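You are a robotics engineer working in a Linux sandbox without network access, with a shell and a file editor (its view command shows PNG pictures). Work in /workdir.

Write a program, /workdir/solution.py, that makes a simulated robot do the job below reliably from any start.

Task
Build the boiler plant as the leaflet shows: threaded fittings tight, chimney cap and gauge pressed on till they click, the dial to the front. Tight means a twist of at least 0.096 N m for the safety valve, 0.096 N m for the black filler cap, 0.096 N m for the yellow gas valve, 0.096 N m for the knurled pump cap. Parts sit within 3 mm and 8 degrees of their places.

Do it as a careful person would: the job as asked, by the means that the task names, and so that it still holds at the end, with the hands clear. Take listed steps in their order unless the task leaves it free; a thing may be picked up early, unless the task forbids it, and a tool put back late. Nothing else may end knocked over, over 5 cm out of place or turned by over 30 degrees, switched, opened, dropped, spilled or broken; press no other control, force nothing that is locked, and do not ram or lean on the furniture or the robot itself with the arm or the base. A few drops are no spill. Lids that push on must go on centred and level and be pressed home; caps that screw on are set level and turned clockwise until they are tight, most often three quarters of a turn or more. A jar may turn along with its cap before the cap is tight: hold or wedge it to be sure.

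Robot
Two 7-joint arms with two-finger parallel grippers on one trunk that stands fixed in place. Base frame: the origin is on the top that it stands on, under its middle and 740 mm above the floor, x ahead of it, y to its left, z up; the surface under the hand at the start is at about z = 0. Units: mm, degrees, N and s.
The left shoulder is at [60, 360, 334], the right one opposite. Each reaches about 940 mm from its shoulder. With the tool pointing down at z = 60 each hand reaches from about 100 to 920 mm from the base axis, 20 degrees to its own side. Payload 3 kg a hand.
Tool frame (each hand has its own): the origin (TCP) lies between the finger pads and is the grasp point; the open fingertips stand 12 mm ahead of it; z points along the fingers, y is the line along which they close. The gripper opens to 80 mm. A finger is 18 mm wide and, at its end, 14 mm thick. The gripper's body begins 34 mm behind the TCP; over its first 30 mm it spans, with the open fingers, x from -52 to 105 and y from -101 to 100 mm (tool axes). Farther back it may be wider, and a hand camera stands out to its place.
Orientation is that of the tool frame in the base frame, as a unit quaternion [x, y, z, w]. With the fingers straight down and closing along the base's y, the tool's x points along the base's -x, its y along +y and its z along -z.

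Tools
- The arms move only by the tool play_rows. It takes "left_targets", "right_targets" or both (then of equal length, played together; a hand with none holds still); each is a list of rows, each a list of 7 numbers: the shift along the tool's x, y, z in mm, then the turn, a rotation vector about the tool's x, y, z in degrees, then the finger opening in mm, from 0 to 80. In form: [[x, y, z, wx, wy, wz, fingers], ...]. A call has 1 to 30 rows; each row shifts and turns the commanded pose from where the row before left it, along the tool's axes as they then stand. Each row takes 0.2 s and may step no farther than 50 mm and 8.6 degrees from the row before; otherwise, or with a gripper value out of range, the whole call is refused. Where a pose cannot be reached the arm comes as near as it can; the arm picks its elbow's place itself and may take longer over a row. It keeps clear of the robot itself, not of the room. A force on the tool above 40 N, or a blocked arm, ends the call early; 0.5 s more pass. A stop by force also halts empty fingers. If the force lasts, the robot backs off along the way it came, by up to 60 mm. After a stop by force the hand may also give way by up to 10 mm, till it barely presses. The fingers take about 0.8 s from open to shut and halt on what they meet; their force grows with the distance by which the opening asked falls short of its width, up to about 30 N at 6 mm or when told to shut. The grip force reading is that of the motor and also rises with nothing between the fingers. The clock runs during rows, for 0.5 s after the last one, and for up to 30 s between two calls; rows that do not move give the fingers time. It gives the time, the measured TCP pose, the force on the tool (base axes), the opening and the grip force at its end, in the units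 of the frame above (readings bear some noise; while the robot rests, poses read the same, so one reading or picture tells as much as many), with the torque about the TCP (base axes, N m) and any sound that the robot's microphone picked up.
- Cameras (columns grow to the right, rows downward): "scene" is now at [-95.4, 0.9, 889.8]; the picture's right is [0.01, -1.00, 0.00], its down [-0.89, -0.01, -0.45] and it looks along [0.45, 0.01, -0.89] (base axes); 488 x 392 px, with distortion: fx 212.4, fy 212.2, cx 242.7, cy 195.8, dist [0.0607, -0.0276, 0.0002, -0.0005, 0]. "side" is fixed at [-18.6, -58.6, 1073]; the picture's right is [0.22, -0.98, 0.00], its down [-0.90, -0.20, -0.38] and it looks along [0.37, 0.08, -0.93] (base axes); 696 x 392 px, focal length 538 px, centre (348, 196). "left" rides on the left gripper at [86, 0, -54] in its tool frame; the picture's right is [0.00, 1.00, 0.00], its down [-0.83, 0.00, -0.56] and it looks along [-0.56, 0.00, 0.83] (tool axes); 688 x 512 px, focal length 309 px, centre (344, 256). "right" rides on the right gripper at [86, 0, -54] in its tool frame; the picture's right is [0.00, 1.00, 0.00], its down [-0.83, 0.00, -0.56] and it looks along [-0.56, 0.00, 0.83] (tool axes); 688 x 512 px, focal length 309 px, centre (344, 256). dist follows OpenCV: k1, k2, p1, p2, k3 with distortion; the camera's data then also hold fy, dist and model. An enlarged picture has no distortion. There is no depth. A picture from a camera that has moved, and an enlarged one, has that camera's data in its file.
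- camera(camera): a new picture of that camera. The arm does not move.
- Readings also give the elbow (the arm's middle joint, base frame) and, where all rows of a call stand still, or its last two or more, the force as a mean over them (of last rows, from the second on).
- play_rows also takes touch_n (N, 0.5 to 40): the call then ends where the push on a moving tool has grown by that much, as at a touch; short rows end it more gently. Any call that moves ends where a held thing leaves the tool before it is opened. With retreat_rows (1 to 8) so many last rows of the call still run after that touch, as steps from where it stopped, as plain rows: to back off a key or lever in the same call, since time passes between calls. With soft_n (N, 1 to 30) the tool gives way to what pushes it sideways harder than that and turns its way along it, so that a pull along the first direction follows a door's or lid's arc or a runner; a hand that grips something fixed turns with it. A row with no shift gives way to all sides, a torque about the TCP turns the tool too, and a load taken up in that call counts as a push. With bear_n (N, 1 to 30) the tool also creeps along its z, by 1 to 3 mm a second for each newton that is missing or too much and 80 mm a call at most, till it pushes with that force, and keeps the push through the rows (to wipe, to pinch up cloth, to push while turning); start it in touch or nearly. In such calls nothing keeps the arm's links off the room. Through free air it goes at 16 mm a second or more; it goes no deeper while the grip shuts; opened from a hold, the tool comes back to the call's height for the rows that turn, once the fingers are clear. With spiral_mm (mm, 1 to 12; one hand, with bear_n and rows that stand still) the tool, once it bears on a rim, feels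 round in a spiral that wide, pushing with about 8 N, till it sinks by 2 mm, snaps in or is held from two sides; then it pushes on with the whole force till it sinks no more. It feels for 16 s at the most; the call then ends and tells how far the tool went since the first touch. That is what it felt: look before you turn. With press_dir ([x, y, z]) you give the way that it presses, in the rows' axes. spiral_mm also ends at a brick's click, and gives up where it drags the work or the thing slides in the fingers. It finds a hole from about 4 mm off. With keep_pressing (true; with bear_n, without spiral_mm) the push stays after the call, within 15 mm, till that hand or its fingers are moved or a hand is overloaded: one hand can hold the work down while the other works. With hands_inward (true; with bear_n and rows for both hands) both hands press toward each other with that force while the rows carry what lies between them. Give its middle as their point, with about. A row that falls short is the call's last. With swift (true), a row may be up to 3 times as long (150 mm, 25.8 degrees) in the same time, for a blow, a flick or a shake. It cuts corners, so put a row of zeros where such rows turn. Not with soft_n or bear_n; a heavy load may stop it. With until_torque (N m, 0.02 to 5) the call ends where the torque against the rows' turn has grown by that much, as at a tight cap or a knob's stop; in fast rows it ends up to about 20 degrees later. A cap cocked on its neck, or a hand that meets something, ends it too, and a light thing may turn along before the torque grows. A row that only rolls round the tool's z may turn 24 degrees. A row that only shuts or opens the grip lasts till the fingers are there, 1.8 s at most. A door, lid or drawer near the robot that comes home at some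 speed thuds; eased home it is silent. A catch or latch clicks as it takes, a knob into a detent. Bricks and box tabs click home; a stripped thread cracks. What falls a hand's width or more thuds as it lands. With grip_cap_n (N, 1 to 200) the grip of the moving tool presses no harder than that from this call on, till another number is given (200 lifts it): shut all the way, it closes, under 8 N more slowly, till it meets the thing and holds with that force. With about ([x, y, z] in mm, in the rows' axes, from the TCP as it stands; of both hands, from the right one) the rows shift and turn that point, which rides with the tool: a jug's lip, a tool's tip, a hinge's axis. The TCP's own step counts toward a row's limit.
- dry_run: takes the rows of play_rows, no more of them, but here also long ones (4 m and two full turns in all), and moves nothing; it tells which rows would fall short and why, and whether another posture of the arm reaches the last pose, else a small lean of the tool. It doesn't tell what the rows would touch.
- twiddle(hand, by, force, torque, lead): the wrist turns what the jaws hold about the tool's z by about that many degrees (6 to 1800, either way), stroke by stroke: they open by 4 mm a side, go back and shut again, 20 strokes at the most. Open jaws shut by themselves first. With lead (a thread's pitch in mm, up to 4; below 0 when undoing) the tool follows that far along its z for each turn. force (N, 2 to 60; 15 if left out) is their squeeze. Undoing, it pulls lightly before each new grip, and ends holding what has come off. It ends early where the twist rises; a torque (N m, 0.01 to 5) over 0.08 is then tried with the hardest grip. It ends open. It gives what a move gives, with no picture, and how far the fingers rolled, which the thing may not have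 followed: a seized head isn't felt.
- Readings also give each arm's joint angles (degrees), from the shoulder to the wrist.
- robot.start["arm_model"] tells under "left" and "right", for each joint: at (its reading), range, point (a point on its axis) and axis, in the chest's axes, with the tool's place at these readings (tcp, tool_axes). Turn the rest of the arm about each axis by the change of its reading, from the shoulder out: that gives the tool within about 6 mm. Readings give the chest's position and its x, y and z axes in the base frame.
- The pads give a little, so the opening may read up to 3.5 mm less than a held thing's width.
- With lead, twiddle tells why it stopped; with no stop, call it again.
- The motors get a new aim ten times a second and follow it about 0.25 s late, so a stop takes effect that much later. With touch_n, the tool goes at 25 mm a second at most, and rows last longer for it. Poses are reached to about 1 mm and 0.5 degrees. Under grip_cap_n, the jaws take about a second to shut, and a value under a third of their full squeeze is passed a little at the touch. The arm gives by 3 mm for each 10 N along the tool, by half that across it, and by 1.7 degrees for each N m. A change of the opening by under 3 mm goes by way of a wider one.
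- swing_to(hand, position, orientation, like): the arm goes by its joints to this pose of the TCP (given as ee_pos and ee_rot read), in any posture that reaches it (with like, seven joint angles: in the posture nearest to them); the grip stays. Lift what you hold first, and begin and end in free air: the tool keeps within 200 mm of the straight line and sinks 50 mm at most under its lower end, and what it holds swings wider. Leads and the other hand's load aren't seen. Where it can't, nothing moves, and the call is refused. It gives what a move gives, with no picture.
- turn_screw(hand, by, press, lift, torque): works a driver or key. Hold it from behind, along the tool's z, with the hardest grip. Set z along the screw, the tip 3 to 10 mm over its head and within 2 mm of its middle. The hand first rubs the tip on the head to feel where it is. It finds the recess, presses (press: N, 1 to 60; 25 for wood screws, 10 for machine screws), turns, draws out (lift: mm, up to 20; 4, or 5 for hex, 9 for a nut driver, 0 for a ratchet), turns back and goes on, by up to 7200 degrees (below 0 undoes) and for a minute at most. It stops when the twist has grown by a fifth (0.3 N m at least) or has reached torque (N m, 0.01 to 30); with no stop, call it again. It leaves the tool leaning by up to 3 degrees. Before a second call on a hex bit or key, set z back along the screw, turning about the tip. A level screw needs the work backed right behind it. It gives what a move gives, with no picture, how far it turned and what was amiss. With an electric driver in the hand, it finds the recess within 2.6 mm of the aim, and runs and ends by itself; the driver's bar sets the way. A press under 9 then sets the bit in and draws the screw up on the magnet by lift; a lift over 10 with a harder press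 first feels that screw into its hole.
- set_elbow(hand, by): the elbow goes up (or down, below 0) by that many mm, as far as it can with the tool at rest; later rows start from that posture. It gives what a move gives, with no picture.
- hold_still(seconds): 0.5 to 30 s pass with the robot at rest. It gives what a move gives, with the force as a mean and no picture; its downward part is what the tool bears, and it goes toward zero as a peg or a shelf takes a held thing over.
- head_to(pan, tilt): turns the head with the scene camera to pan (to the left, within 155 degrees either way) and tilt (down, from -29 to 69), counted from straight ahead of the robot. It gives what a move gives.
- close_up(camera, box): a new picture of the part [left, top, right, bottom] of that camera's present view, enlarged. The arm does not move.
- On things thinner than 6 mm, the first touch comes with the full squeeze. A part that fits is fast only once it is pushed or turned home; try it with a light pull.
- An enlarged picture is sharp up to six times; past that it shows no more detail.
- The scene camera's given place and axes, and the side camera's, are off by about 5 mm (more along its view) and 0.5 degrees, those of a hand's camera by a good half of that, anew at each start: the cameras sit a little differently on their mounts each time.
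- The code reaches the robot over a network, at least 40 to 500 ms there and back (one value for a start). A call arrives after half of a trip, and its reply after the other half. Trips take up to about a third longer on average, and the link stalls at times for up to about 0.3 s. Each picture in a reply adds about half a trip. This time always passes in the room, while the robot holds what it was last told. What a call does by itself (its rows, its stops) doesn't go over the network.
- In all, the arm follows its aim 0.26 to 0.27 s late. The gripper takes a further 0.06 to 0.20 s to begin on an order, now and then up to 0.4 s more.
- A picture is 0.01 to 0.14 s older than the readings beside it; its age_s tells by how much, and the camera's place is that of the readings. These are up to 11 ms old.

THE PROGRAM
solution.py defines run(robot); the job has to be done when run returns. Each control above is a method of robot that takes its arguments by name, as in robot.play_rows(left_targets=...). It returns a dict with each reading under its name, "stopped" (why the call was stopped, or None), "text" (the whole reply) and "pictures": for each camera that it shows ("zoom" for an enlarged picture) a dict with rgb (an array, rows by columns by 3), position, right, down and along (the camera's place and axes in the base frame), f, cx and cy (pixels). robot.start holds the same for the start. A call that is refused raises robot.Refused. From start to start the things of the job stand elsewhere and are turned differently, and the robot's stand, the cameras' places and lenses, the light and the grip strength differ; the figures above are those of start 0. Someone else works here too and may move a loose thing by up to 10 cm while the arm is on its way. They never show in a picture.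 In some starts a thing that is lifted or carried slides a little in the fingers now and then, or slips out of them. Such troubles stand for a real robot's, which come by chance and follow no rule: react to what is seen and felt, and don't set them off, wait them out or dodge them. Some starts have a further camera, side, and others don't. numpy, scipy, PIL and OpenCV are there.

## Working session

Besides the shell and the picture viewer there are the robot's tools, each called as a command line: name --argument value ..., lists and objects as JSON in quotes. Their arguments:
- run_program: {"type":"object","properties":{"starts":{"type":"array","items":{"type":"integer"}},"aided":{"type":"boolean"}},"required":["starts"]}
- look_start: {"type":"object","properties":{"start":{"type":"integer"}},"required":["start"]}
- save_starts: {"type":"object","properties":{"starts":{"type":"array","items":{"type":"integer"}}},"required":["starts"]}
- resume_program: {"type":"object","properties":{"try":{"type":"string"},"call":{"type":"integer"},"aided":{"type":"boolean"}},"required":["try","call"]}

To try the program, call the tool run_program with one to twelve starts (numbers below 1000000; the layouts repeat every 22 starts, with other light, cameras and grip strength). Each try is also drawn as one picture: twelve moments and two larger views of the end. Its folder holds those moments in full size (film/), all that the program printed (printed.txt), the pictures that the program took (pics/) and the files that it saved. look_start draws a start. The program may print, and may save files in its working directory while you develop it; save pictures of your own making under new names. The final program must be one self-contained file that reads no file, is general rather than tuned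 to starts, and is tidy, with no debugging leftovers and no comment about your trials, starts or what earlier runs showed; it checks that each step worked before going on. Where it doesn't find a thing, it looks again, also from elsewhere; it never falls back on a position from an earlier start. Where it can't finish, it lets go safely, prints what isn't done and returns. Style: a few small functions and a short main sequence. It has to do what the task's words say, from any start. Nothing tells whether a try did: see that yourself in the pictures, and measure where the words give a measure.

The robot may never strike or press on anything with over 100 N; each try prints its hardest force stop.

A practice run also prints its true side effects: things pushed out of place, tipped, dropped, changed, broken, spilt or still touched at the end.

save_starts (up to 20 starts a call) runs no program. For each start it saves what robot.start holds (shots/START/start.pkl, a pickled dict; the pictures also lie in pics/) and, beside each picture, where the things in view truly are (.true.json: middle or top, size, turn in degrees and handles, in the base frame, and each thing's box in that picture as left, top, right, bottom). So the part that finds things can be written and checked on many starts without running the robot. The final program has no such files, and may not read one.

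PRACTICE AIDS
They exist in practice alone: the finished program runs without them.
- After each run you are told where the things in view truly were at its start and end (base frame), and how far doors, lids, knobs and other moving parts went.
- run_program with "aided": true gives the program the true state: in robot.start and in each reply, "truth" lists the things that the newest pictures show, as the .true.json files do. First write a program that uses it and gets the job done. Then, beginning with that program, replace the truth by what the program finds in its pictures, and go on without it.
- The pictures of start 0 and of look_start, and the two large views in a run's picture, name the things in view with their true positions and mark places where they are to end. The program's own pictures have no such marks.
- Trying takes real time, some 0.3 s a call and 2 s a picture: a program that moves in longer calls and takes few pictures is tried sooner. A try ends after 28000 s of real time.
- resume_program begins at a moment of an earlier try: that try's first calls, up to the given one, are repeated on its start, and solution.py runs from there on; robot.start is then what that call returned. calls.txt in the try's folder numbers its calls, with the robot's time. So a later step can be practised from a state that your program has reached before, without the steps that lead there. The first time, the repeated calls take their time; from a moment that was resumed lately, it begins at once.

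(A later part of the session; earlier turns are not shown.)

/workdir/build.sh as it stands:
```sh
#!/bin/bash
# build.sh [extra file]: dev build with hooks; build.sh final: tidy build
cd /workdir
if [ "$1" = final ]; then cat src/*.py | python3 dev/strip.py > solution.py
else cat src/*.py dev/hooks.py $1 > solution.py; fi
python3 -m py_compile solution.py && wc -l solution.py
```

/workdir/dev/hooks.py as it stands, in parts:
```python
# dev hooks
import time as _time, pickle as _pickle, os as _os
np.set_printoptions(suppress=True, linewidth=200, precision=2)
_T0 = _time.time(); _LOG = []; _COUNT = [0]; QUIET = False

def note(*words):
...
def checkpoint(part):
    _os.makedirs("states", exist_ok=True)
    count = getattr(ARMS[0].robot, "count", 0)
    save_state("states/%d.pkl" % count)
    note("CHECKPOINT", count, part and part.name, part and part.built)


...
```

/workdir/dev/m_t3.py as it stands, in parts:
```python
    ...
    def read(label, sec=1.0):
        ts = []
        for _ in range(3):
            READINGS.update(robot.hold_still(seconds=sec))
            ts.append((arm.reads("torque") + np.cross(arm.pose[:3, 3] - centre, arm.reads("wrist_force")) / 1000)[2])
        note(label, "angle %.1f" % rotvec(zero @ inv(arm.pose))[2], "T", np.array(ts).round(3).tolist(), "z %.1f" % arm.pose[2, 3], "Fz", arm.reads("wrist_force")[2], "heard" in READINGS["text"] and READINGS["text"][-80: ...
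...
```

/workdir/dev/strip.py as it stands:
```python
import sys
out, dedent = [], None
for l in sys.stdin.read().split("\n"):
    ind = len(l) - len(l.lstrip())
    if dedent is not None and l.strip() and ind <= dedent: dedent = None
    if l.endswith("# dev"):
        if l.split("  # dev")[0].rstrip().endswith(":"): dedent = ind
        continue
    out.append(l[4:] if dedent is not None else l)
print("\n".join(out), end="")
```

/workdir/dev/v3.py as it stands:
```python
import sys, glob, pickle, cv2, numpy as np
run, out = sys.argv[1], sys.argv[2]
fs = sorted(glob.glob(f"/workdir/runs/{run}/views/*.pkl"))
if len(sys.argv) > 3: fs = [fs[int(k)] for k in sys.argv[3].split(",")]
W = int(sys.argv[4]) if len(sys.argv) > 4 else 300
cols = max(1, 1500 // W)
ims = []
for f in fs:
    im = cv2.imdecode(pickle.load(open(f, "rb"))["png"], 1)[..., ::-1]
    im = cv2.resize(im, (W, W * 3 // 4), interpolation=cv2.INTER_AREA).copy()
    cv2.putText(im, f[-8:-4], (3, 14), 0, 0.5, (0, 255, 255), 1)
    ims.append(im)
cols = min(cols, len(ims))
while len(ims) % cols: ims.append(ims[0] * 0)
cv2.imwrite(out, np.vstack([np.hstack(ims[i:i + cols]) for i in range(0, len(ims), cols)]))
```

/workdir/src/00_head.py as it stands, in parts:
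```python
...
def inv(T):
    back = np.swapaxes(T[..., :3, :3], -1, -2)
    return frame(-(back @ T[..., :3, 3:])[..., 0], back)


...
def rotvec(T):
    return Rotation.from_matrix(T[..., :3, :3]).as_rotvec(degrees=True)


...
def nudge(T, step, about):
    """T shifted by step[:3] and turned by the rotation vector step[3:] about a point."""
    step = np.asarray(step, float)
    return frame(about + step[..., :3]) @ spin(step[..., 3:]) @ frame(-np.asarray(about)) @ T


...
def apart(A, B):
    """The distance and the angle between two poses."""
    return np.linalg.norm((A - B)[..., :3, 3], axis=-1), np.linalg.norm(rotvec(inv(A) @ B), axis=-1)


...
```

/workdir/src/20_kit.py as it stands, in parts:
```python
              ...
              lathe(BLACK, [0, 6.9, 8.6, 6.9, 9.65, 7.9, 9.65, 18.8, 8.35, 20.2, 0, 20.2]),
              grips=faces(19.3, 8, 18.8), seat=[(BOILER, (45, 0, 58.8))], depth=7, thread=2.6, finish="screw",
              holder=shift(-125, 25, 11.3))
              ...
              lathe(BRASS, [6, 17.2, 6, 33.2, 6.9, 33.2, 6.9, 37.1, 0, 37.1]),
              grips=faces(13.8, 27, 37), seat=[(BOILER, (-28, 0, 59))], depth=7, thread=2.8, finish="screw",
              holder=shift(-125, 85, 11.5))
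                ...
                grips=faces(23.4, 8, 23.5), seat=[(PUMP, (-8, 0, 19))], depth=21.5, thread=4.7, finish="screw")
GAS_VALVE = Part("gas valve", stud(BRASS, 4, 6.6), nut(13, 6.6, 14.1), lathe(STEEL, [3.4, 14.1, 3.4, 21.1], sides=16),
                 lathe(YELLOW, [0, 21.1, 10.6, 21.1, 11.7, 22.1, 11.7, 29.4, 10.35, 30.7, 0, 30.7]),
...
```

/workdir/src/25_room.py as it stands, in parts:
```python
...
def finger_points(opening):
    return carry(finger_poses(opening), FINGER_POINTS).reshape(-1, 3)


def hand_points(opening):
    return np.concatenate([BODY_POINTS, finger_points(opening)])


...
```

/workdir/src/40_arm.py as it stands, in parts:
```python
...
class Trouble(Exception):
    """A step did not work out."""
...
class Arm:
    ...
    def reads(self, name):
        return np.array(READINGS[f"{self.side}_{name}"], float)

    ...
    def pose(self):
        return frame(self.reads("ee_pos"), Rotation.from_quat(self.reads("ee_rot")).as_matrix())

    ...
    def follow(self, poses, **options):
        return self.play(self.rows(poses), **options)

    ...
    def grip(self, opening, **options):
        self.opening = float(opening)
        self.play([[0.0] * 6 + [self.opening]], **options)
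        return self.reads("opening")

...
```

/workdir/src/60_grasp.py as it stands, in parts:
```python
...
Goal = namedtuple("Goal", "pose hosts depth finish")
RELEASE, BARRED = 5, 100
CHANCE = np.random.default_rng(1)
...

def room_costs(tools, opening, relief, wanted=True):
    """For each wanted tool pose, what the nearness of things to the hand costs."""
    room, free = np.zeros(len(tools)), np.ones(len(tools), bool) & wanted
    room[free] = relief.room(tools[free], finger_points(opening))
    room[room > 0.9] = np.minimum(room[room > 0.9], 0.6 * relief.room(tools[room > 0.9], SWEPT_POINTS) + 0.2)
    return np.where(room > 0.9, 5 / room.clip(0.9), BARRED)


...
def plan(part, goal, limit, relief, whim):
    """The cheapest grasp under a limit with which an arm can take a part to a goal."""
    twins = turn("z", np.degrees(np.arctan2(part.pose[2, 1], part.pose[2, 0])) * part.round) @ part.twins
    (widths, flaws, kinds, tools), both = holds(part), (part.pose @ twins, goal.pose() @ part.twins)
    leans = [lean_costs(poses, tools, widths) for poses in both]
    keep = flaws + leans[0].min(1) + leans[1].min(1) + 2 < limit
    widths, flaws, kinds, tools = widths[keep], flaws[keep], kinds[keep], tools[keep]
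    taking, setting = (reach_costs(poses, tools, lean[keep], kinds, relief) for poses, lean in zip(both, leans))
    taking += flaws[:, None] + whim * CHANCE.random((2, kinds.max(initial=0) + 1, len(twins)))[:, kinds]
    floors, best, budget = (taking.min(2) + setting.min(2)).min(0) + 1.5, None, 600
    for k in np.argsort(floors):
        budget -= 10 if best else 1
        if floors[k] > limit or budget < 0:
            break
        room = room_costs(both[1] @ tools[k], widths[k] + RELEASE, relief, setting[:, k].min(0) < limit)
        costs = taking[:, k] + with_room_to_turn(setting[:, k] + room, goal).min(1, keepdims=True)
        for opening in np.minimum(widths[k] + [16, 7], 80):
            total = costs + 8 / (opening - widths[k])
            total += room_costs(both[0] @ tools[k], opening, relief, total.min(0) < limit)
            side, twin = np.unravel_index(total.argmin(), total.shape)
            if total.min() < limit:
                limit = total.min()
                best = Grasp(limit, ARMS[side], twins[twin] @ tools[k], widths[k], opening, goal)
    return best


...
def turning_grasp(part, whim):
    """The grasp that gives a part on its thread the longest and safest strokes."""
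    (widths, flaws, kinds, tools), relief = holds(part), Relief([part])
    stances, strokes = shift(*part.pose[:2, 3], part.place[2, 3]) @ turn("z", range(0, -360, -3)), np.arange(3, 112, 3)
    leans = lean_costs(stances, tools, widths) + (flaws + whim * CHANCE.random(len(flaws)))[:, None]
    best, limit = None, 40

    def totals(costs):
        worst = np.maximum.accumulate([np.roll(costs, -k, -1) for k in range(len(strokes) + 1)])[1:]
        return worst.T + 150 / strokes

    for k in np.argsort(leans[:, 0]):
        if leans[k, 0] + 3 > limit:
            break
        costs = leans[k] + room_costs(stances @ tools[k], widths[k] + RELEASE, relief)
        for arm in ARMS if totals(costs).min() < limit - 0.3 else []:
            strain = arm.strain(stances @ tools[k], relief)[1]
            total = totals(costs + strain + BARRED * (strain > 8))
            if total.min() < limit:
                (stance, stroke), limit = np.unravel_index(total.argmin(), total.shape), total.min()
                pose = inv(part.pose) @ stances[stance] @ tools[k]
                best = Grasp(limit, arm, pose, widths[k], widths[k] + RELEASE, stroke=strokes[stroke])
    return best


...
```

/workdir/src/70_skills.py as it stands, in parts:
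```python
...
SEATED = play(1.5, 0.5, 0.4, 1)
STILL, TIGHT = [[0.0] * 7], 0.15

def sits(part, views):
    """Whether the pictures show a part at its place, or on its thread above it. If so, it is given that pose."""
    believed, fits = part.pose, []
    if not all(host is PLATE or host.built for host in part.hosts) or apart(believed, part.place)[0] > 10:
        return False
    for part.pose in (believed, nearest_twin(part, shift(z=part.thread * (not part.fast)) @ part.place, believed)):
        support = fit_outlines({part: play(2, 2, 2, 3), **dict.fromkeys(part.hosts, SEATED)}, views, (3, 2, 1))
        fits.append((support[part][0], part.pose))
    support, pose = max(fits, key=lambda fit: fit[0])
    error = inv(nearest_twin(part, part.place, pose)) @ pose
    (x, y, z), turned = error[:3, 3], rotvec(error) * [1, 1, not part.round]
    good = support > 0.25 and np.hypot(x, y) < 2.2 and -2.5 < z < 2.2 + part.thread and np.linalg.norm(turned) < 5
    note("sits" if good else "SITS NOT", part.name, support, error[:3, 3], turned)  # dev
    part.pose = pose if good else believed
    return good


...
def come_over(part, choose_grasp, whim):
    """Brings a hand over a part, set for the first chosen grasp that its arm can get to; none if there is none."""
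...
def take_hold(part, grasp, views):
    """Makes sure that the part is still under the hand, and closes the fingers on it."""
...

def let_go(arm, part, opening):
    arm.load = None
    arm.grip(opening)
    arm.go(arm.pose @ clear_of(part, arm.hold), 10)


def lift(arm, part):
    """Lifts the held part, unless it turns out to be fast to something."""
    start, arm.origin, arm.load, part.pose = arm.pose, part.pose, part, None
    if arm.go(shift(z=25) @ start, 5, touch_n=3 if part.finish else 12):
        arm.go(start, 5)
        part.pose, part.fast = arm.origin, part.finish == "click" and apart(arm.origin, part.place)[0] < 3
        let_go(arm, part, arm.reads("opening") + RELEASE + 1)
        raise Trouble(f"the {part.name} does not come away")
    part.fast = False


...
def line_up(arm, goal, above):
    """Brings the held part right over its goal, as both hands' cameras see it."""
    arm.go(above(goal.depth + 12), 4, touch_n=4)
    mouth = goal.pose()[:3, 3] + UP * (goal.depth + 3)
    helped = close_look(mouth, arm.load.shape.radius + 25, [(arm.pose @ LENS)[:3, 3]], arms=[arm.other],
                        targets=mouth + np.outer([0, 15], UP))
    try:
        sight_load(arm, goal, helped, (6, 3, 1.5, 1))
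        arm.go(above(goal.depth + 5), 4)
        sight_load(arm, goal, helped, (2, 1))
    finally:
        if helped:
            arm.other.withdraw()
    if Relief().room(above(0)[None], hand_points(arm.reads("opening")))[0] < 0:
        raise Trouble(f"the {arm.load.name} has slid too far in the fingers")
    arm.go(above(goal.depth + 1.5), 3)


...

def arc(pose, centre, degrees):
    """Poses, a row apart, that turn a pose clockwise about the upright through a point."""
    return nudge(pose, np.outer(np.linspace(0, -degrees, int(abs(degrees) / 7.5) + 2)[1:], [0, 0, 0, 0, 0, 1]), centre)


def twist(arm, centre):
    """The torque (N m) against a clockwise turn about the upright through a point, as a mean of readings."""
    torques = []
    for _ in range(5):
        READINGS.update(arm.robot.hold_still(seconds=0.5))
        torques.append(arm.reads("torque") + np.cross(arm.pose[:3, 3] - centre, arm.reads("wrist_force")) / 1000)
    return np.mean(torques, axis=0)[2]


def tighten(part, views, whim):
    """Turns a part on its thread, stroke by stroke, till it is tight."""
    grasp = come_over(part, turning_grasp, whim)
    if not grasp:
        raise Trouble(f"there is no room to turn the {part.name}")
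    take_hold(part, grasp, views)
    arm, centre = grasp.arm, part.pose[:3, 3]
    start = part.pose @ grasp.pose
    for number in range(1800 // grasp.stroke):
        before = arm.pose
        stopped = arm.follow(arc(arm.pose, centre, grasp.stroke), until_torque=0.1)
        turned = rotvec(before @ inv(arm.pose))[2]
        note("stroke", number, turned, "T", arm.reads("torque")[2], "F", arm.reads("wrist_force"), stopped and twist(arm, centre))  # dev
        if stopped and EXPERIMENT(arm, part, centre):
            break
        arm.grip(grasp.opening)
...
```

View /workdir/tmp/a.png

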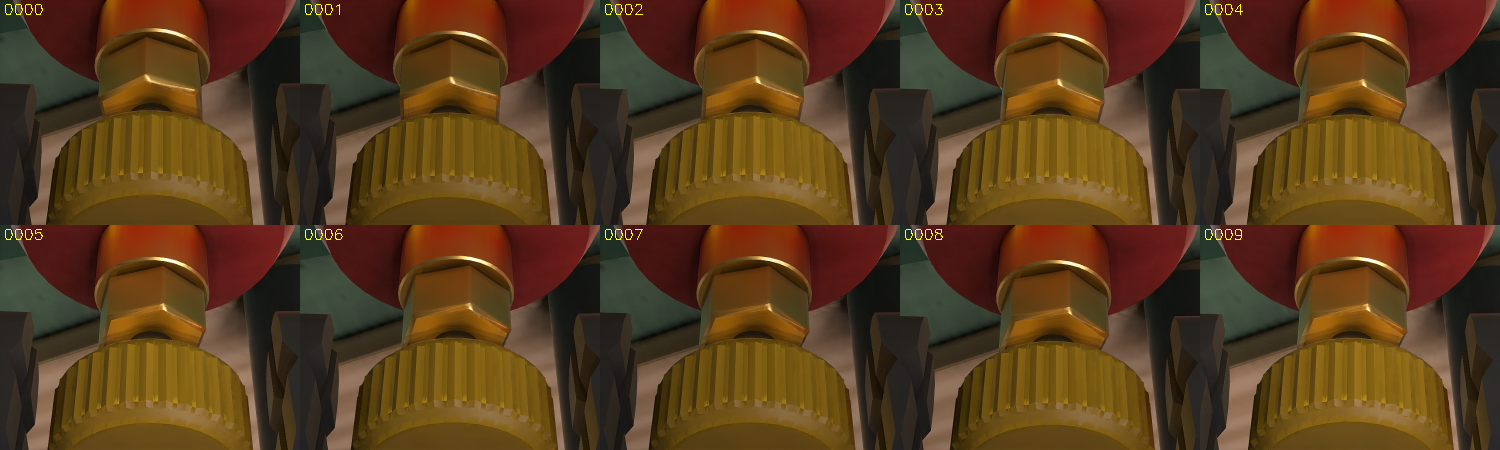

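```bash
cd /workdir; python3 - <<'EOF'
import re
def sub(path, old, new, count=1):
    s = open(path).read()
    assert old in s, (path, old)
    open(path, "w").write(s.replace(old, new, count))
s = open('src/70_skills.py').read()
i = s.index('def arc(')
s = s[:i] + '''def arc(pose, centre, degrees):
    """Poses, a row apart, that turn a pose clockwise about the upright through a point."""
    angles = np.linspace(0, -degrees, max(int(abs(degrees) / 7.5) + 2, 5 * (degrees > 0)))[1:]
    return nudge(pose, np.outer(angles, [0, 0, 0, 0, 0, 1]), centre)


def tighten(part, views, whim):
    """Turns a part on its thread, stroke by stroke, till three strokes running meet more than the twist asked for."""
    grasp = come_over(part, turning_grasp, whim)
    if not grasp:
        raise Trouble(f"there is no room to turn the {part.name}")
    take_hold(part, grasp, views)
    arm, centre, start, resisted = grasp.arm, part.pose[:3, 3], part.pose @ grasp.pose, 0
    for number in range(MOST_TURNING // grasp.stroke):
        stopped = arm.follow(arc(arm.pose, centre, grasp.stroke), until_torque=TIGHT)
        turned = rotvec(start @ inv(arm.pose))[2]
        resisted = 0 if "torque" not in (stopped or "") else resisted + 1 if turned < 15 else 1
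        note("stroke", number, turned, "T", arm.reads("torque")[2], "F", arm.reads("wrist_force"), resisted)  # dev
        if resisted == 3:
            part.fast = True
            break
        arm.grip(grasp.opening)
        arm.follow(arc(nudge(start, [0, 0, 0, 0, 0, -turned], centre), centre, -turned))
        arm.grip(0)
    MARGIN_TEST(arm, grasp, start, centre, turned)  # dev
    let_go(arm, part, grasp.opening)
    if not part.fast:
        raise Trouble(f"the {part.name} does not come tight")
'''
s = s.replace("STILL, TIGHT = [[0.0] * 7], 0.15", "STILL, TIGHT, MOST_TURNING = [[0.0] * 7], 0.115, 2000")
s = s.replace("touch_n=3 if part.finish else 12):", "touch_n=3 if on_its_place else 12):")
s = s.replace('''    start, arm.origin, arm.load, part.pose = arm.pose, part.pose, part, None
''', '''    on_its_place = part.finish and all(host.built for host in part.hosts) and apart(part.pose, part.place)[0] < 6
    start, arm.origin, arm.load, part.pose = arm.pose, part.pose, part, None
''')
s = s.replace('''part.finish == "click" and apart(arm.origin, part.place)[0] < 3''', '''on_its_place and part.finish == "click"''')
s = s.replace('''hand_points(arm.reads("opening")))[0] < 0:''', '''hand_points(arm.reads("opening")))[0] < -1.3:''')
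s = s.replace("-2.5 < z < 2.2 + part.thread and", "-2.5 < z < 2.2 + part.thread * (not part.fast) and")
open('src/70_skills.py', 'w').write(s)
sub('src/60_grasp.py', '''def room_costs(tools, opening, relief, wanted=True):
    """For each wanted tool pose, what the nearness of things to the hand costs."""
    room, free = np.zeros(len(tools)), np.ones(len(tools), bool) & wanted
    room[free] = relief.room(tools[free], finger_points(opening))
''', '''def room_costs(tools, openings, relief, wanted=True):
    """For each wanted tool pose, what the nearness of things to the hand costs, with its fingers at these openings."""
    room, free = np.zeros(len(tools)), np.ones(len(tools), bool) & wanted
    room[free] = relief.room(tools[free], np.concatenate([finger_points(opening) for opening in openings]))
''')
sub('src/60_grasp.py', "room_costs(both[1] @ tools[k], widths[k] + RELEASE, relief,", "room_costs(both[1] @ tools[k], widths[k] + RELEASE, relief,")
sub('src/60_grasp.py', "RELEASE, BARRED = 5, 100", "RELEASE, BARRED = np.array([0, 5]), 100")
sub('src/60_grasp.py', "room_costs(both[0] @ tools[k], opening, relief,", "room_costs(both[0] @ tools[k], [opening], relief,")
sub('src/60_grasp.py', "widths[k], widths[k] + RELEASE, stroke=", "widths[k], widths[k] + RELEASE[1], stroke=")
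sub('src/70_skills.py', 'let_go(arm, part, arm.reads("opening") + RELEASE + 1)', 'let_go(arm, part)', 9)
sub('src/70_skills.py', '''def let_go(arm, part, opening):
    arm.load = None
    arm.grip(opening)''', '''def let_go(arm, part, opening=None):
    arm.load = None
    arm.grip(opening or arm.reads("opening") + RELEASE[1] + 1)''')
for name in ("FILLER", "SAFETY", "GAS_VALVE"): pass
s = open('src/20_kit.py').read()
s = s.replace("thread=2.6", "thread=3").replace("thread=2.8", "thread=3")
open('src/20_kit.py', 'w').write(s)
open('dev/hooks.py', 'a').write('''

def MARGIN_TEST(arm, grasp, start, centre, turned):
    if not _os.path.exists("/workdir/margin"):
        return
    for level in (0.14, 0.17, 0.2, 0.25):
        arm.grip(grasp.opening)
        arm.follow(arc(nudge(start, [0, 0, 0, 0, 0, -turned], centre), centre, -turned))
        arm.grip(0)
        stopped = arm.follow(arc(arm.pose, centre, min(grasp.stroke, 30)), until_torque=level)
        turned = rotvec(start @ inv(arm.pose))[2]
        note("margin", level, bool(stopped), turned, arm.reads("grip_force"))
        if not stopped:
            break
''')
EOF
grep -n "RELEASE" src/*.py | cut -c1-150; grep -n "right saddle\|SEARCHED\|CHECK plate" runs/018_start0/log.txt | cut -c1-170 | head; sed -n 1,297p src/55_colours.py | grep -n "^def \|^class "
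```

```text
src/60_grasp.py:7:RELEASE, BARRED = np.array([0, 5]), 100
src/60_grasp.py:102:        room = room_costs(both[1] @ tools[k], widths[k] + RELEASE, relief, setting[:, k].min(0) < limit)
src/60_grasp.py:134:        costs = leans[k] + room_costs(stances @ tools[k], widths[k] + RELEASE, relief)
src/60_grasp.py:141:                best = Grasp(limit, arm, pose, widths[k], widths[k] + RELEASE[1], stroke=strokes[stroke])
src/70_skills.py:89:    arm.grip(opening or arm.reads("opening") + RELEASE[1] + 1)
src/70_skills.py:132:        costs = room_costs(tools, arm.reads("opening") + RELEASE, relief) + arm.strain(tools, relief)[1] + 5 * abs(tools[:, 2, 1]
91:[ 192 cpu  14 t 157.5]   choose right saddle [157.17 157.09  19.31] tilt 6 0.23 1.07 0.80 t6 | 0.17 0.92 0.65 t64
92:[ 192 cpu  14 t 157.5] TROUBLE the right saddle is not where it was
107:[ 218 cpu  15 t 188.3] CHECK plate d[ 0.02 -1.44  0.  ] tilt 0.0 yaw -0.1
126:[ 245 cpu  16 t 218.3]   guess right saddle [154. 164.   8.] 0.87 1.31 | [171. 152.  21.] 0.68 1.51 | [146. 162.   0.] 0.79 1.02 | [158. 149.  24.] 0.81 1.53 |
127:[ 245 cpu  17 t 218.3]   choose right saddle [161.21 153.63  22.49] tilt 2 0.55 1.10 0.74 t2 | 0.19 0.96 0.81 t98 | 0.19 1.15 0.78 t84 | 0.29 0.88 0.79 t165 | 0.11 0.
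128:[ 245 cpu  17 t 218.3] SEARCHED right saddle [161. 153.   0.] [161. 154.  22.] 0.55 0.74
129:[ 245 cpu  17 t 218.3] CHECKPOINT 107 right saddle False
136:[ 253 cpu  17 t 227.2]   choose right saddle [161.73 153.2   22.96] tilt 0 0.55 1.08 0.76 t0 | 0.17 0.99 0.67 t62 | 0.13 1.02 0.42 t78 | 0.16 0.89 0.34 t90
137:[ 253 cpu  17 t 227.2] inspect right saddle 0.55 0.76 [162. 153.  23.] tilt 0 d[-1.23 -0.02  0.42] tilt 1.4 yaw 0.1
138:[ 254 cpu  19 t 227.2] PLAN right saddle 3.25 right 59.50 75.50 [ 0.   -0.   33.49] lean 0 ['bedplate']
32:def gain_table():
50:def bench_grid(spacing, low=BENCH[0], high=BENCH[1], z=0):
55:def pixels(view, points):
62:def balance_colours(views):
70:def find_bench(views):
81:def cover(view, bodies, balls=()):
96:def read_colours(view, known):
117:def best_views(point, views, count=7):
125:def explained(thing, poses, views, every=1):
136:def improve(thing, poses, views, spreads, rounds=9):
148:def likely_spots(part, views, low, high, count):
167:def same_pose(thing, A, B):
173:def distinct(thing, poses, amounts, count):
183:def resting_poses(part, spot, views, reach, count):
196:def best_guess(part, views, low, high, effort):
213:def choose(thing, poses, views, reaches=(4, 2.5, 1.5), stiffness=LOOSE):
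229:def flat_pose(thing, views, away_from=None):
240:def find_plate(views):
246:def find_furniture(views):
267:def settle_on(part, pose, views):
276:def find_parts(parts, views, low=BENCH[0], high=BENCH[1]):
```

```bash
cd /workdir; python3 - <<'EOF'
s=open('dev/hooks.py').read()
s=s.replace('''    note("CHECKPOINT", count, part and part.name, part and part.built)
''','''    note("CHECKPOINT", count, part and part.name, part and part.built, "rss", _resource.getrusage(0).ru_maxrss // 1024)
    _SEEN[part] += 1
    if _os.path.exists("/workdir/limits"):
        most, minutes = map(int, open("/workdir/limits").read().split())
        if part and not part.built and _SEEN[part] >= most or _time.time() - _T0 > 60 * minutes:
            raise Trouble("dev limit")
''').replace("import time as _time,", "import resource as _resource, time as _time,").replace("_T0 = _time.time();", "_SEEN = Counter(); _T0 = _time.time();")
open('dev/hooks.py','w').write(s)
EOF
echo "7 70" > limits; touch margin; rm -f skip; ./build.sh
free -m
```

```text
1923 solution.py
               total        used        free      shared  buff/cache   available
Mem:            3984         345        3610          13         253        3639
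Swap:              0           0           0
```

run_program --starts '[1,2,4,5,6,7,9]'

```text
start 1: the program ran to its end; ended at 2663 s after 1323 calls; force stops 0; side effects: bp dome on the floor; bp tap on the floor; picture: runs/023_start1/film.png
truly, at the start (base frame, mm): boiler bedplate middle [380.0, -50.0, 7.0], turned -90.0 degrees; ceramic burner middle [328.0, 281.0, 34.0], turned -78.0 degrees; boiler saddle middle [367.0, 141.0, 33.0], turned -144.0 degrees; boiler saddle middle [244.0, -46.0, 23.0], turned -67.0 degrees; copper boiler middle [479.0, 272.0, 47.0], turned -78.0 degrees; steam dome middle [395.0, -204.0, 15.0], turned -169.0 degrees; black chimney middle [270.0, 141.0, 40.0], turned -78.0 degrees; red gas tank middle [227.0, 190.0, 41.0], turned 137.0 degrees; blue water tank middle [213.0, 283.0, 34.0], turned 8.0 degrees; hand pump middle [405.0, 302.0, 34.0], turned -78.0 degrees; wing valve middle [457.0, -176.0, 18.0], turned 162.0 degrees; pump ram middle [255.0, -171.0, 24.0], turned -46.0 degrees; yellow gas pipe middle [191.0, -183.0, 21.0], turned -132.0 degrees; white feed pipe middle [468.0, 42.0, 15.0], turned 59.0 degrees; blue water pipe middle [595.0, -392.0, 21.0], turned 91.0 degrees; safety valve middle [393.0, -503.0, 22.0], turned -12.0 degrees
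truly, at the end (base frame, mm): boiler bedplate middle [380.0, -50.0, 7.0], turned -90.0 degrees; ceramic burner middle [407.0, -50.0, 32.0], turned -90.0 degrees; boiler saddle middle [425.0, 53.0, 31.0], turned -90.0 degrees; boiler saddle middle [425.0, -152.0, 31.0], turned 90.0 degrees; copper boiler middle [416.0, -49.0, 79.0], turned -90.0 degrees; steam dome middle [17.0, 560.0, -725.0], turned 89.0 degrees; black chimney middle [426.0, 19.0, 132.0], turned 26.0 degrees; red gas tank middle [227.0, 190.0, 41.0], turned 137.0 degrees; blue water tank middle [213.0, 283.0, 34.0], turned 8.0 degrees; hand pump middle [405.0, 302.0, 34.0], turned -78.0 degrees; pump ram middle [255.0, -171.0, 24.0], turned -46.0 degrees; yellow gas pipe middle [191.0, -183.0, 21.0], turned -132.0 degrees; white feed pipe middle [477.0, -272.0, 32.0], turned -78.0 degrees; blue water pipe middle [595.0, -392.0, 21.0], turned 91.0 degrees; safety valve middle [425.0, -21.0, 123.0], turned 169.0 degrees; black filler cap middle [425.0, -94.0, 111.0], turned -7.0 degrees
Stopped: dev limit
Not done: dome, gauge, chimney cap, pump, water tank, gas tank, wing valve, pump cap, gas valve, pump ram, yellow pipe, white pipe, blue pipe

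start 2: the program ran to its end; ended at 769 s after 356 calls; force stops 0; side effects: none; picture: runs/023_start2/film.png
truly, at the start (base frame, mm): boiler bedplate middle [255.0, 99.0, 7.0], turned 22.0 degrees; ceramic burner middle [318.0, 445.0, 34.0], turned -73.0 degrees; boiler saddle middle [174.0, 346.0, 23.0], turned 11.0 degrees; boiler saddle middle [161.0, 434.0, 23.0], turned 27.0 degrees; copper boiler middle [469.0, 450.0, 47.0], turned -73.0 degrees; steam dome middle [417.0, -214.0, 25.0], turned -44.0 degrees; black chimney middle [273.0, 301.0, 40.0], turned -73.0 degrees; red gas tank middle [378.0, 322.0, 41.0], turned 23.0 degrees; blue water tank middle [490.0, 196.0, 24.0], turned -83.0 degrees; hand pump middle [392.0, 473.0, 34.0], turned -73.0 degrees; wing valve middle [465.0, 2.0, 10.0], turned -50.0 degrees; pump ram middle [158.0, -90.0, 24.0], turned -29.0 degrees; yellow gas pipe middle [260.0, 45.0, 29.0], turned -179.0 degrees; white feed pipe middle [291.0, -23.0, 21.0], turned 88.0 degrees; blue water pipe middle [593.0, -190.0, 21.0], turned -164.0 degrees; safety valve middle [517.0, -127.0, 32.0], turned -80.0 degrees
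truly, at the end (base frame, mm): boiler bedplate middle [255.0, 99.0, 7.0], turned 22.0 degrees; ceramic burner middle [305.0, 360.0, 34.0], turned 0.0 degrees; boiler saddle middle [174.0, 346.0, 23.0], turned 11.0 degrees; boiler saddle middle [289.0, -451.0, 26.0], turned 45.0 degrees; copper boiler middle [280.0, -21.0, 33.0], turned 22.0 degrees; steam dome middle [417.0, -214.0, 25.0], turned -44.0 degrees; black chimney middle [259.0, -254.0, 40.0], turned -32.0 degrees; red gas tank middle [485.0, -450.0, 31.0], turned 0.0 degrees; blue water tank middle [490.0, 196.0, 24.0], turned -83.0 degrees; hand pump middle [456.0, 465.0, 34.0], turned 0.0 degrees; pump ram middle [158.0, -90.0, 24.0], turned -29.0 degrees; yellow gas pipe middle [396.0, -130.0, 32.0], turned -78.0 degrees; white feed pipe middle [476.0, -122.0, 32.0], turned 102.0 degrees; blue water pipe middle [593.0, -190.0, 21.0], turned -164.0 degrees; safety valve middle [517.0, -127.0, 32.0], turned -80.0 degrees; black filler cap middle [229.0, -213.0, 20.0], turned -43.0 degrees
Stopped: dev limit
Not done: left saddle, right saddle, burner, boiler, filler cap, safety valve, chimney, dome, gauge, chimney cap, pump, water tank, gas tank, wing valve, pump cap, gas valve, pump ram, yellow pipe, white pipe, blue pipe

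start 4: the program ran to its end; ended at 1554 s after 844 calls; force stops 0; side effects: none; picture: runs/023_start4/film.png
truly, at the start (base frame, mm): boiler bedplate middle [380.0, 0.0, 7.0], turned -90.0 degrees; ceramic burner middle [329.0, 340.0, 34.0], turned -81.0 degrees; boiler saddle middle [156.0, 96.0, 23.0], turned -125.0 degrees; boiler saddle middle [259.0, 18.0, 23.0], turned -16.0 degrees; copper boiler middle [479.0, 323.0, 47.0], turned -81.0 degrees; steam dome middle [174.0, -367.0, 15.0], turned 145.0 degrees; black chimney middle [245.0, 193.0, 40.0], turned -52.0 degrees; red gas tank middle [589.0, 293.0, 31.0], turned 67.0 degrees; blue water tank middle [417.0, 227.0, 34.0], turned -81.0 degrees; hand pump middle [162.0, 237.0, 27.0], turned -145.0 degrees; wing valve middle [566.0, -284.0, 10.0], turned -60.0 degrees; pump ram middle [411.0, -218.0, 34.0], turned 177.0 degrees; yellow gas pipe middle [304.0, -167.0, 21.0], turned -12.0 degrees; white feed pipe middle [502.0, -398.0, 31.0], turned -175.0 degrees; blue water pipe middle [339.0, -343.0, 31.0], turned 122.0 degrees; safety valve middle [293.0, -91.0, 30.0], turned 16.0 degrees
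truly, at the end (base frame, mm): boiler bedplate middle [380.0, 0.0, 7.0], turned -90.0 degrees; ceramic burner middle [408.0, 0.0, 32.0], turned -90.0 degrees; boiler saddle middle [425.0, -102.0, 31.0], turned 90.0 degrees; boiler saddle middle [425.0, 102.0, 31.0], turned -90.0 degrees; copper boiler middle [417.0, 0.0, 79.0], turned -90.0 degrees; steam dome middle [174.0, -367.0, 15.0], turned 145.0 degrees; black chimney middle [426.0, 68.0, 132.0], turned -1.0 degrees; red gas tank middle [589.0, 293.0, 31.0], turned 67.0 degrees; blue water tank middle [417.0, 227.0, 34.0], turned -81.0 degrees; hand pump middle [162.0, 237.0, 27.0], turned -145.0 degrees; wing valve middle [566.0, -284.0, 10.0], turned -60.0 degrees; pump ram middle [408.0, -213.0, 34.0], turned 177.0 degrees; yellow gas pipe middle [390.0, -234.0, 32.0], turned -81.0 degrees; white feed pipe middle [501.0, -392.0, 31.0], turned -174.0 degrees; blue water pipe middle [489.0, -339.0, 32.0], turned 99.0 degrees; safety valve middle [426.0, 28.0, 123.0], turned -25.0 degrees
Stopped: dev limit
Not done: dome, gauge, chimney cap, pump, water tank, gas tank, wing valve, pump cap, gas valve, pump ram, yellow pipe, white pipe, blue pipe

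start 5: the program ran to its end; ended at 1881 s after 1028 calls; force stops 0; side effects: none; picture: runs/023_start5/film.png
truly, at the start (base frame, mm): boiler bedplate middle [321.0, 84.0, 7.0], turned -15.0 degrees; ceramic burner middle [328.0, 431.0, 34.0], turned -78.0 degrees; boiler saddle middle [185.0, 339.0, 10.0], turned -129.0 degrees; boiler saddle middle [412.0, 263.0, 23.0], turned -88.0 degrees; copper boiler middle [479.0, 422.0, 47.0], turned -78.0 degrees; steam dome middle [170.0, -158.0, 15.0], turned 170.0 degrees; black chimney middle [270.0, 291.0, 40.0], turned -78.0 degrees; red gas tank middle [167.0, 475.0, 36.0], turned 90.0 degrees; blue water tank middle [349.0, 298.0, 34.0], turned 68.0 degrees; hand pump middle [587.0, 414.0, 24.0], turned -102.0 degrees; pump ram middle [592.0, -186.0, 24.0], turned -91.0 degrees; yellow gas pipe middle [222.0, -18.0, 21.0], turned 95.0 degrees; white feed pipe middle [396.0, -258.0, 31.0], turned -80.0 degrees; blue water pipe middle [318.0, -185.0, 31.0], turned -168.0 degrees; safety valve middle [176.0, 130.0, 22.0], turned -34.0 degrees; black filler cap middle [288.0, -233.0, 20.0], turned -3.0 degrees
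truly, at the end (base frame, mm): boiler bedplate middle [321.0, 83.0, 7.0], turned -15.0 degrees; ceramic burner middle [327.0, 109.0, 32.0], turned -15.0 degrees; boiler saddle middle [234.0, 153.0, 31.0], turned -15.0 degrees; boiler saddle middle [431.0, 100.0, 31.0], turned -15.0 degrees; copper boiler middle [331.0, 118.0, 79.0], turned -15.0 degrees; steam dome middle [342.0, 124.0, 116.0], turned 130.0 degrees; black chimney middle [267.0, 143.0, 132.0], turned -84.0 degrees; red gas tank middle [290.0, 330.0, 41.0], turned 0.0 degrees; blue water tank middle [415.0, -2.0, 32.0], turned -155.0 degrees; hand pump middle [330.0, 21.0, 32.0], turned -15.0 degrees; wing valve middle [466.0, 31.0, 10.0], turned 4.0 degrees; pump ram middle [592.0, -186.0, 24.0], turned -91.0 degrees; yellow gas pipe middle [396.0, -139.0, 32.0], turned 100.0 degrees; white feed pipe middle [396.0, -258.0, 31.0], turned -80.0 degrees; blue water pipe middle [318.0, -185.0, 31.0], turned -168.0 degrees; safety valve middle [306.0, 133.0, 123.0], turned 64.0 degrees
Stopped: dev limit
Not done: gas tank, wing valve, pump cap, gas valve, pump ram, yellow pipe, white pipe, blue pipe

start 6: the program ran to its end; ended at 861 s after 452 calls; force stops 0; side effects: none; picture: runs/023_start6/film.png
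truly, at the start (base frame, mm): boiler bedplate middle [380.0, 50.0, 7.0], turned -90.0 degrees; ceramic burner middle [206.0, 320.0, 34.0], turned -139.0 degrees; boiler saddle middle [283.0, 498.0, 23.0], turned 45.0 degrees; boiler saddle middle [569.0, 369.0, 23.0], turned 0.0 degrees; copper boiler middle [473.0, 379.0, 47.0], turned -77.0 degrees; steam dome middle [389.0, -385.0, 20.0], turned 153.0 degrees; black chimney middle [268.0, 243.0, 40.0], turned -77.0 degrees; red gas tank middle [369.0, 254.0, 41.0], turned 115.0 degrees; blue water tank middle [246.0, 45.0, 24.0], turned 41.0 degrees; hand pump middle [345.0, 498.0, 31.0], turned 81.0 degrees; pump ram middle [163.0, -170.0, 24.0], turned -119.0 degrees; yellow gas pipe middle [310.0, 114.0, 13.0], turned 6.0 degrees; white feed pipe middle [481.0, 141.0, 16.0], turned -2.0 degrees; blue water pipe middle [295.0, -49.0, 16.0], turned -118.0 degrees; safety valve middle [177.0, -281.0, 22.0], turned -98.0 degrees; black filler cap middle [266.0, -225.0, 19.0], turned -36.0 degrees
truly, at the end (base frame, mm): boiler bedplate middle [380.0, 50.0, 7.0], turned -90.0 degrees; ceramic burner middle [206.0, 320.0, 34.0], turned -139.0 degrees; boiler saddle middle [425.0, 152.0, 31.0], turned -90.0 degrees; boiler saddle middle [425.0, -52.0, 31.0], turned 90.0 degrees; copper boiler middle [242.0, 57.0, 47.0], turned 1.0 degrees; steam dome middle [389.0, -385.0, 20.0], turned 153.0 degrees; black chimney middle [320.0, -345.0, 40.0], turned 32.0 degrees; red gas tank middle [409.0, 315.0, 41.0], turned 1.0 degrees; blue water tank middle [253.0, 107.0, 24.0], turned 33.0 degrees; hand pump middle [246.0, 510.0, 24.0], turned 135.0 degrees; wing valve middle [199.0, -141.0, 10.0], turned 83.0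 degrees; pump ram middle [163.0, -170.0, 24.0], turned -119.0 degrees; yellow gas pipe middle [546.0, -450.0, 21.0], turned -180.0 degrees; white feed pipe middle [208.0, -14.0, 7.0], turned -132.0 degrees; blue water pipe middle [499.0, -280.0, 32.0], turned -78.0 degrees; safety valve middle [177.0, -281.0, 22.0], turned -98.0 degrees
Stopped: dev limit
Not done: burner, boiler, filler cap, safety valve, chimney, dome, gauge, chimney cap, pump, water tank, gas tank, wing valve, pump cap, gas valve, pump ram, yellow pipe, white pipe, blue pipe

start 7: the program ran to its end; ended at 2525 s after 1247 calls; force stops 0; side effects: none; picture: runs/023_start7/film.png
truly, at the start (base frame, mm): boiler bedplate middle [380.0, 50.0, 7.0], turned -90.0 degrees; ceramic burner middle [212.0, 488.0, 24.0], turned -172.0 degrees; boiler saddle middle [135.0, 137.0, 23.0], turned -147.0 degrees; boiler saddle middle [421.0, 500.0, 30.0], turned 17.0 degrees; copper boiler middle [461.0, 351.0, 47.0], turned -80.0 degrees; steam dome middle [441.0, -147.0, 25.0], turned 35.0 degrees; black chimney middle [270.0, 241.0, 40.0], turned -78.0 degrees; red gas tank middle [137.0, 242.0, 31.0], turned -176.0 degrees; blue water tank middle [198.0, 41.0, 24.0], turned -60.0 degrees; hand pump middle [346.0, 390.0, 34.0], turned -103.0 degrees; wing valve middle [262.0, -230.0, 20.0], turned -153.0 degrees; pump ram middle [376.0, -163.0, 34.0], turned 25.0 degrees; yellow gas pipe middle [611.0, -291.0, 7.0], turned 31.0 degrees; white feed pipe middle [486.0, -381.0, 21.0], turned -119.0 degrees; blue water pipe middle [213.0, -374.0, 21.0], turned 127.0 degrees; safety valve middle [251.0, 20.0, 8.0], turned 180.0 degrees
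truly, at the end (base frame, mm): boiler bedplate middle [380.0, 50.0, 7.0], turned -90.0 degrees; ceramic burner middle [407.0, 51.0, 32.0], turned -90.0 degrees; boiler saddle middle [425.0, -51.0, 31.0], turned 90.0 degrees; boiler saddle middle [426.0, 153.0, 31.0], turned -90.0 degrees; copper boiler middle [417.0, 51.0, 79.0], turned -90.0 degrees; steam dome middle [425.0, 42.0, 116.0], turned 41.0 degrees; black chimney middle [426.0, 119.0, 132.0], turned -116.0 degrees; red gas tank middle [326.0, 132.0, 39.0], turned -90.0 degrees; blue water tank middle [322.0, -63.0, 32.0], turned -30.0 degrees; hand pump middle [322.0, 25.0, 32.0], turned -90.0 degrees; wing valve middle [262.0, -230.0, 20.0], turned -153.0 degrees; pump ram middle [376.0, -163.0, 34.0], turned 25.0 degrees; yellow gas pipe middle [611.0, -291.0, 7.0], turned 31.0 degrees; white feed pipe middle [486.0, -381.0, 21.0], turned -119.0 degrees; blue water pipe middle [213.0, -374.0, 21.0], turned 127.0 degrees; safety valve middle [425.0, 79.0, 123.0], turned 70.0 degrees
Stopped: dev limit
Not done: wing valve, pump cap, gas valve, pump ram, yellow pipe, white pipe, blue pipe

start 9: the program ran to its end; ended at 683 s after 389 calls; force stops 0; side effects: none; picture: runs/023_start9/film.png
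truly, at the start (base frame, mm): boiler bedplate middle [380.0, 150.0, 7.0], turned -90.0 degrees; ceramic burner middle [149.0, 553.0, 24.0], turned -104.0 degrees; boiler saddle middle [246.0, 190.0, 23.0], turned -18.0 degrees; boiler saddle middle [222.0, 350.0, 33.0], turned 100.0 degrees; copper boiler middle [479.0, 472.0, 47.0], turned -78.0 degrees; steam dome middle [208.0, 49.0, 15.0], turned -83.0 degrees; black chimney middle [300.0, 339.0, 40.0], turned 17.0 degrees; red gas tank middle [201.0, 310.0, 31.0], turned 45.0 degrees; blue water tank middle [580.0, 497.0, 24.0], turned -162.0 degrees; hand pump middle [309.0, 556.0, 34.0], turned -143.0 degrees; pump ram middle [144.0, -140.0, 24.0], turned -172.0 degrees; yellow gas pipe middle [381.0, -142.0, 31.0], turned -28.0 degrees; white feed pipe middle [488.0, -285.0, 21.0], turned 39.0 degrees; blue water pipe middle [572.0, -110.0, 21.0], turned 77.0 degrees; safety valve middle [461.0, 138.0, 30.0], turned -80.0 degrees; black filler cap middle [256.0, -179.0, 19.0], turned -162.0 degrees
truly, at the end (base frame, mm): boiler bedplate middle [380.0, 150.0, 7.0], turned -90.0 degrees; ceramic burner middle [485.0, -451.0, 24.0], turned 0.0 degrees; boiler saddle middle [246.0, 190.0, 23.0], turned -18.0 degrees; boiler saddle middle [212.0, 373.0, 18.0], turned 12.0 degrees; copper boiler middle [479.0, 472.0, 47.0], turned -78.0 degrees; steam dome middle [208.0, 49.0, 15.0], turned -83.0 degrees; black chimney middle [300.0, 339.0, 40.0], turned 17.0 degrees; red gas tank middle [305.0, -436.0, 33.0], turned 0.0 degrees; blue water tank middle [580.0, 497.0, 24.0], turned -162.0 degrees; hand pump middle [309.0, 556.0, 34.0], turned -143.0 degrees; pump ram middle [144.0, -140.0, 24.0], turned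 -172.0 degrees; yellow gas pipe middle [381.0, -142.0, 31.0], turned -28.0 degrees; white feed pipe middle [488.0, -285.0, 21.0], turned 39.0 degrees; blue water pipe middle [572.0, -110.0, 21.0], turned 77.0 degrees; safety valve middle [236.0, -93.0, 33.0], turned 147.0 degrees; black filler cap middle [256.0, -179.0, 19.0], turned -162.0 degrees
Stopped: dev limit
Not done: left saddle, right saddle, burner, boiler, filler cap, safety valve, chimney, dome, gauge, chimney cap, pump, water tank, gas tank, wing valve, pump cap, gas valve, pump ram, yellow pipe, white pipe, blue pipe
```

```bash
cd /workdir; cat > dev/ev.sh <<'EOF'
#!/bin/bash
# ev.sh run [from] [to] [width]: events only (sim time range)
sed -E 's/np.float64//g; s/^\[ *([0-9]+) cpu *[0-9]+ t *([0-9]+)\.[0-9]\]/\2/; s/array//g; s/\[ +/[/g; s/  +/ /g' /workdir/runs/$1/log.txt | awk -v a=${2:-0} -v b=${3:-99999} '$1>=a && $1<=b' | grep -E "PLAN|TROUBLE|SITS NOT|SEARCHED|CHECK plate|DRY|margin|crack|thud|NOGRASP|left the|blocked|spiral [a-z]|CHECKPOINT [0-9]+ None" | sed -E 's/ play . [0-9]+ .* w [0-9.]+ / STOP /; s/\[[^]]*\] lean/lean/; s/board with holders/H/; s/is not where it was/LOST/' | cut -c1-${4:-110}
EOF
chmod +x dev/ev.sh; for r in 1 4; do echo == $r; dev/ev.sh 023_start$r; tail -1 runs/023_start$r/log.txt | cut -c1-30; grep CHECKP runs/023_start$r/log.txt | tail -1; done
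```

```text
== 1
131 CHECKPOINT 75 None None rss 238
177 PLAN dome 8.72 left 30 46 lean 25 []
212 STOP heard: thud
214 STOP heard: thud
234 PLAN wing valve 11.55 left 12.20 28.20 lean 5 ['H']
289 spiral wing valve [0.37 -1.44 0.88]
309 PLAN gas valve 9.22 left 23.40 39.40 lean 30 []
347 STOP heard: thud, thud
349 STOP heard: thud
361 PLAN white pipe 17.55 right 68.90 80.00 lean 48 ['H']
428 TROUBLE the left saddle LOST
448 CHECK plate d[0.6 -0.36 0. ] tilt 0.0 yaw 0.0
478 SEARCHED left saddle [368. 141. 0.] [368. 142. 33.] 0.47 0.76
489 PLAN left saddle 2.89 right 59.50 75.50 lean 0 ['bedplate']
554 PLAN right saddle 2.88 left 19.70 35.70 lean 0 ['bedplate']
645 PLAN burner 4.63 right 33.60 40.60 lean 0 ['bedplate']
722 PLAN boiler 7.38 left 56.90 72.90 lean 10 ['left saddle', 'right saddle']
791 PLAN filler cap 12.27 left 19.30 26.30 lean 5 []
847 PLAN filler cap 14.38 left 19.30 35.30 lean 25 ['boiler']
910 PLAN filler cap 7.00 left 19.30 24.30 lean 0 102
1081 margin 0.14 True 2.22 30.6
1086 margin 0.17 True 3.82 30.4
1091 margin 0.20 True 3.92 30.4
1096 margin 0.25 True 7.52 29.9
1124 PLAN safety valve 4.28 right 13.80 29.80 lean 5 ['boiler']
1182 PLAN safety valve 4.35 left 13.80 18.80 lean 0 111
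1347 margin 0.14 True 12.15 29.7
1352 margin 0.17 True 18.54 30.4
1359 margin 0.20 False 29.82 30.5
1378 PLAN chimney 2.97 right 23.80 39.80 lean 0 ['boiler']
1452 TROUBLE the dome LOST
1483 CHECK plate d[-0.27 -0.22 -0. ] tilt 0.0 yaw -0.0
1608 SEARCHED dome [305. 510. 0.] [697. -649. 36.] 0.22 0.00
1635 TROUBLE the dome LOST
1657 CHECK plate d[-0. -0.01 -0. ] tilt 0.0 yaw -0.1
1763 SEARCHED dome [697. -649. 0.] [406. -151. 16.] 0.18 0.00
1796 TROUBLE the dome LOST
1817 CHECK plate d[0.08 -0.05 -0. ] tilt 0.0 yaw 0.1
1927 SEARCHED dome [406. -151. 0.] [411. 50. 26.] 0.43 0.00
1954 TROUBLE the dome LOST
1982 CHECK plate d[-0.04 0.15 0. ] tilt 0.0 yaw -0.0
2114 SEARCHED dome [411. 50. 0.] [412. -154. 19.] 0.31 0.00
2147 TROUBLE the dome LOST
2166 CHECK plate d[0.01 0.07 -0. ] tilt 0.0 yaw -0.1
2281 SEARCHED dome [412. -154. 0.] [430. -665. 32.] 0.05 0.00
2317 TROUBLE the dome LOST
2343 CHECK plate d[-0.01 -0.09 -0. ] tilt 0.0 yaw 0.0
2460 SEARCHED dome [430. -665. 0.] [426. -153. 23.] 0.01 0.00
2489 TROUBLE the dome LOST
2519 CHECK plate d[0.23 0.04 0. ] tilt 0.0 yaw -0.0
2606 DRY left 13 [249. 40. 233.] (row 9: joint 1, 7 at its end (1 is at the shoulder); short by 13.0 mm and 6.
2639 SEARCHED dome [426. -153. 0.] [638. -671. 31.] 0.03 0.00
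[4047 cpu 262 t2663.1]   play 
[4021 cpu 262 t2639.3] CHECKPOINT 1321 dome False rss 271
== 4
107 CHECKPOINT 73 None None rss 235
144 PLAN safety valve 4.09 left 13.80 29.80 lean 5 ['H']
198 PLAN gas valve 4.95 left 23.40 39.40 lean 0 ['H']
242 PLAN left saddle 2.91 right 59.50 75.50 lean 0 ['bedplate']
304 PLAN right saddle 2.89 right 59.50 75.50 lean 0 ['bedplate']
367 PLAN burner 3.99 right 33.60 49.60 lean 0 ['bedplate']
439 PLAN boiler 6.79 left 56.90 72.90 lean 10 ['left saddle', 'right saddle']
501 PLAN filler cap 6.36 left 19.30 35.30 lean 5 ['boiler']
561 PLAN filler cap 7.02 right 19.30 24.30 lean 0 105
729 margin 0.14 True 9.90 30.6
734 margin 0.17 True 14.82 30.1
740 margin 0.20 False 29.60 30.1
757 PLAN safety valve 4.09 left 13.80 29.80 lean 5 ['boiler']
811 PLAN safety valve 4.35 right 13.80 18.80 lean 0 111
969 margin 0.14 False 29.75 29.9
987 PLAN chimney 2.97 right 23.80 39.80 lean 0 ['boiler']
1048 PLAN chimney cap 15.55 left 30.60 46.60 lean 15 []
1055 DRY left 37 [259. -418. 25.] (row 16: the arm would meet the other arm; short by 30.0 mm and 1.0 degrees;
1055 PLAN chimney cap 21.51 left 30.60 46.60 lean 20 []
1112 PLAN blue pipe 4.55 left 11.90 27.90 lean 10 ['H']
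1164 spiral blue pipe [4.54 7.37 -2.4 ]
1193 PLAN gas valve 4.89 left 23.40 39.40 lean 0 []
1256 PLAN gauge 3.34 left 13.40 29.40 lean 10 ['H']
1302 spiral gauge [-2.62 0.5 0.16]
1331 PLAN yellow pipe 5.88 left 57.90 73.90 lean 5 ['H']
1377 spiral yellow pipe [0.02 0.57 0.06]
1407 PLAN pump cap 4.46 left 23.40 39.40 lean 5 []
1466 TROUBLE the gauge LOST
1484 CHECK plate d[-0.14 0.19 -0. ] tilt 0.0 yaw -0.1
1507 SEARCHED gauge [296. -230. 0.] [297. -231. 39.] 0.27 0.33
1514 PLAN gauge 3.83 left 13.40 29.40 lean 10 []
[2689 cpu 117 t1554.0]   play 
[2683 cpu 117 t1546.2] CHECKPOINT 841 dome False rss 245
```

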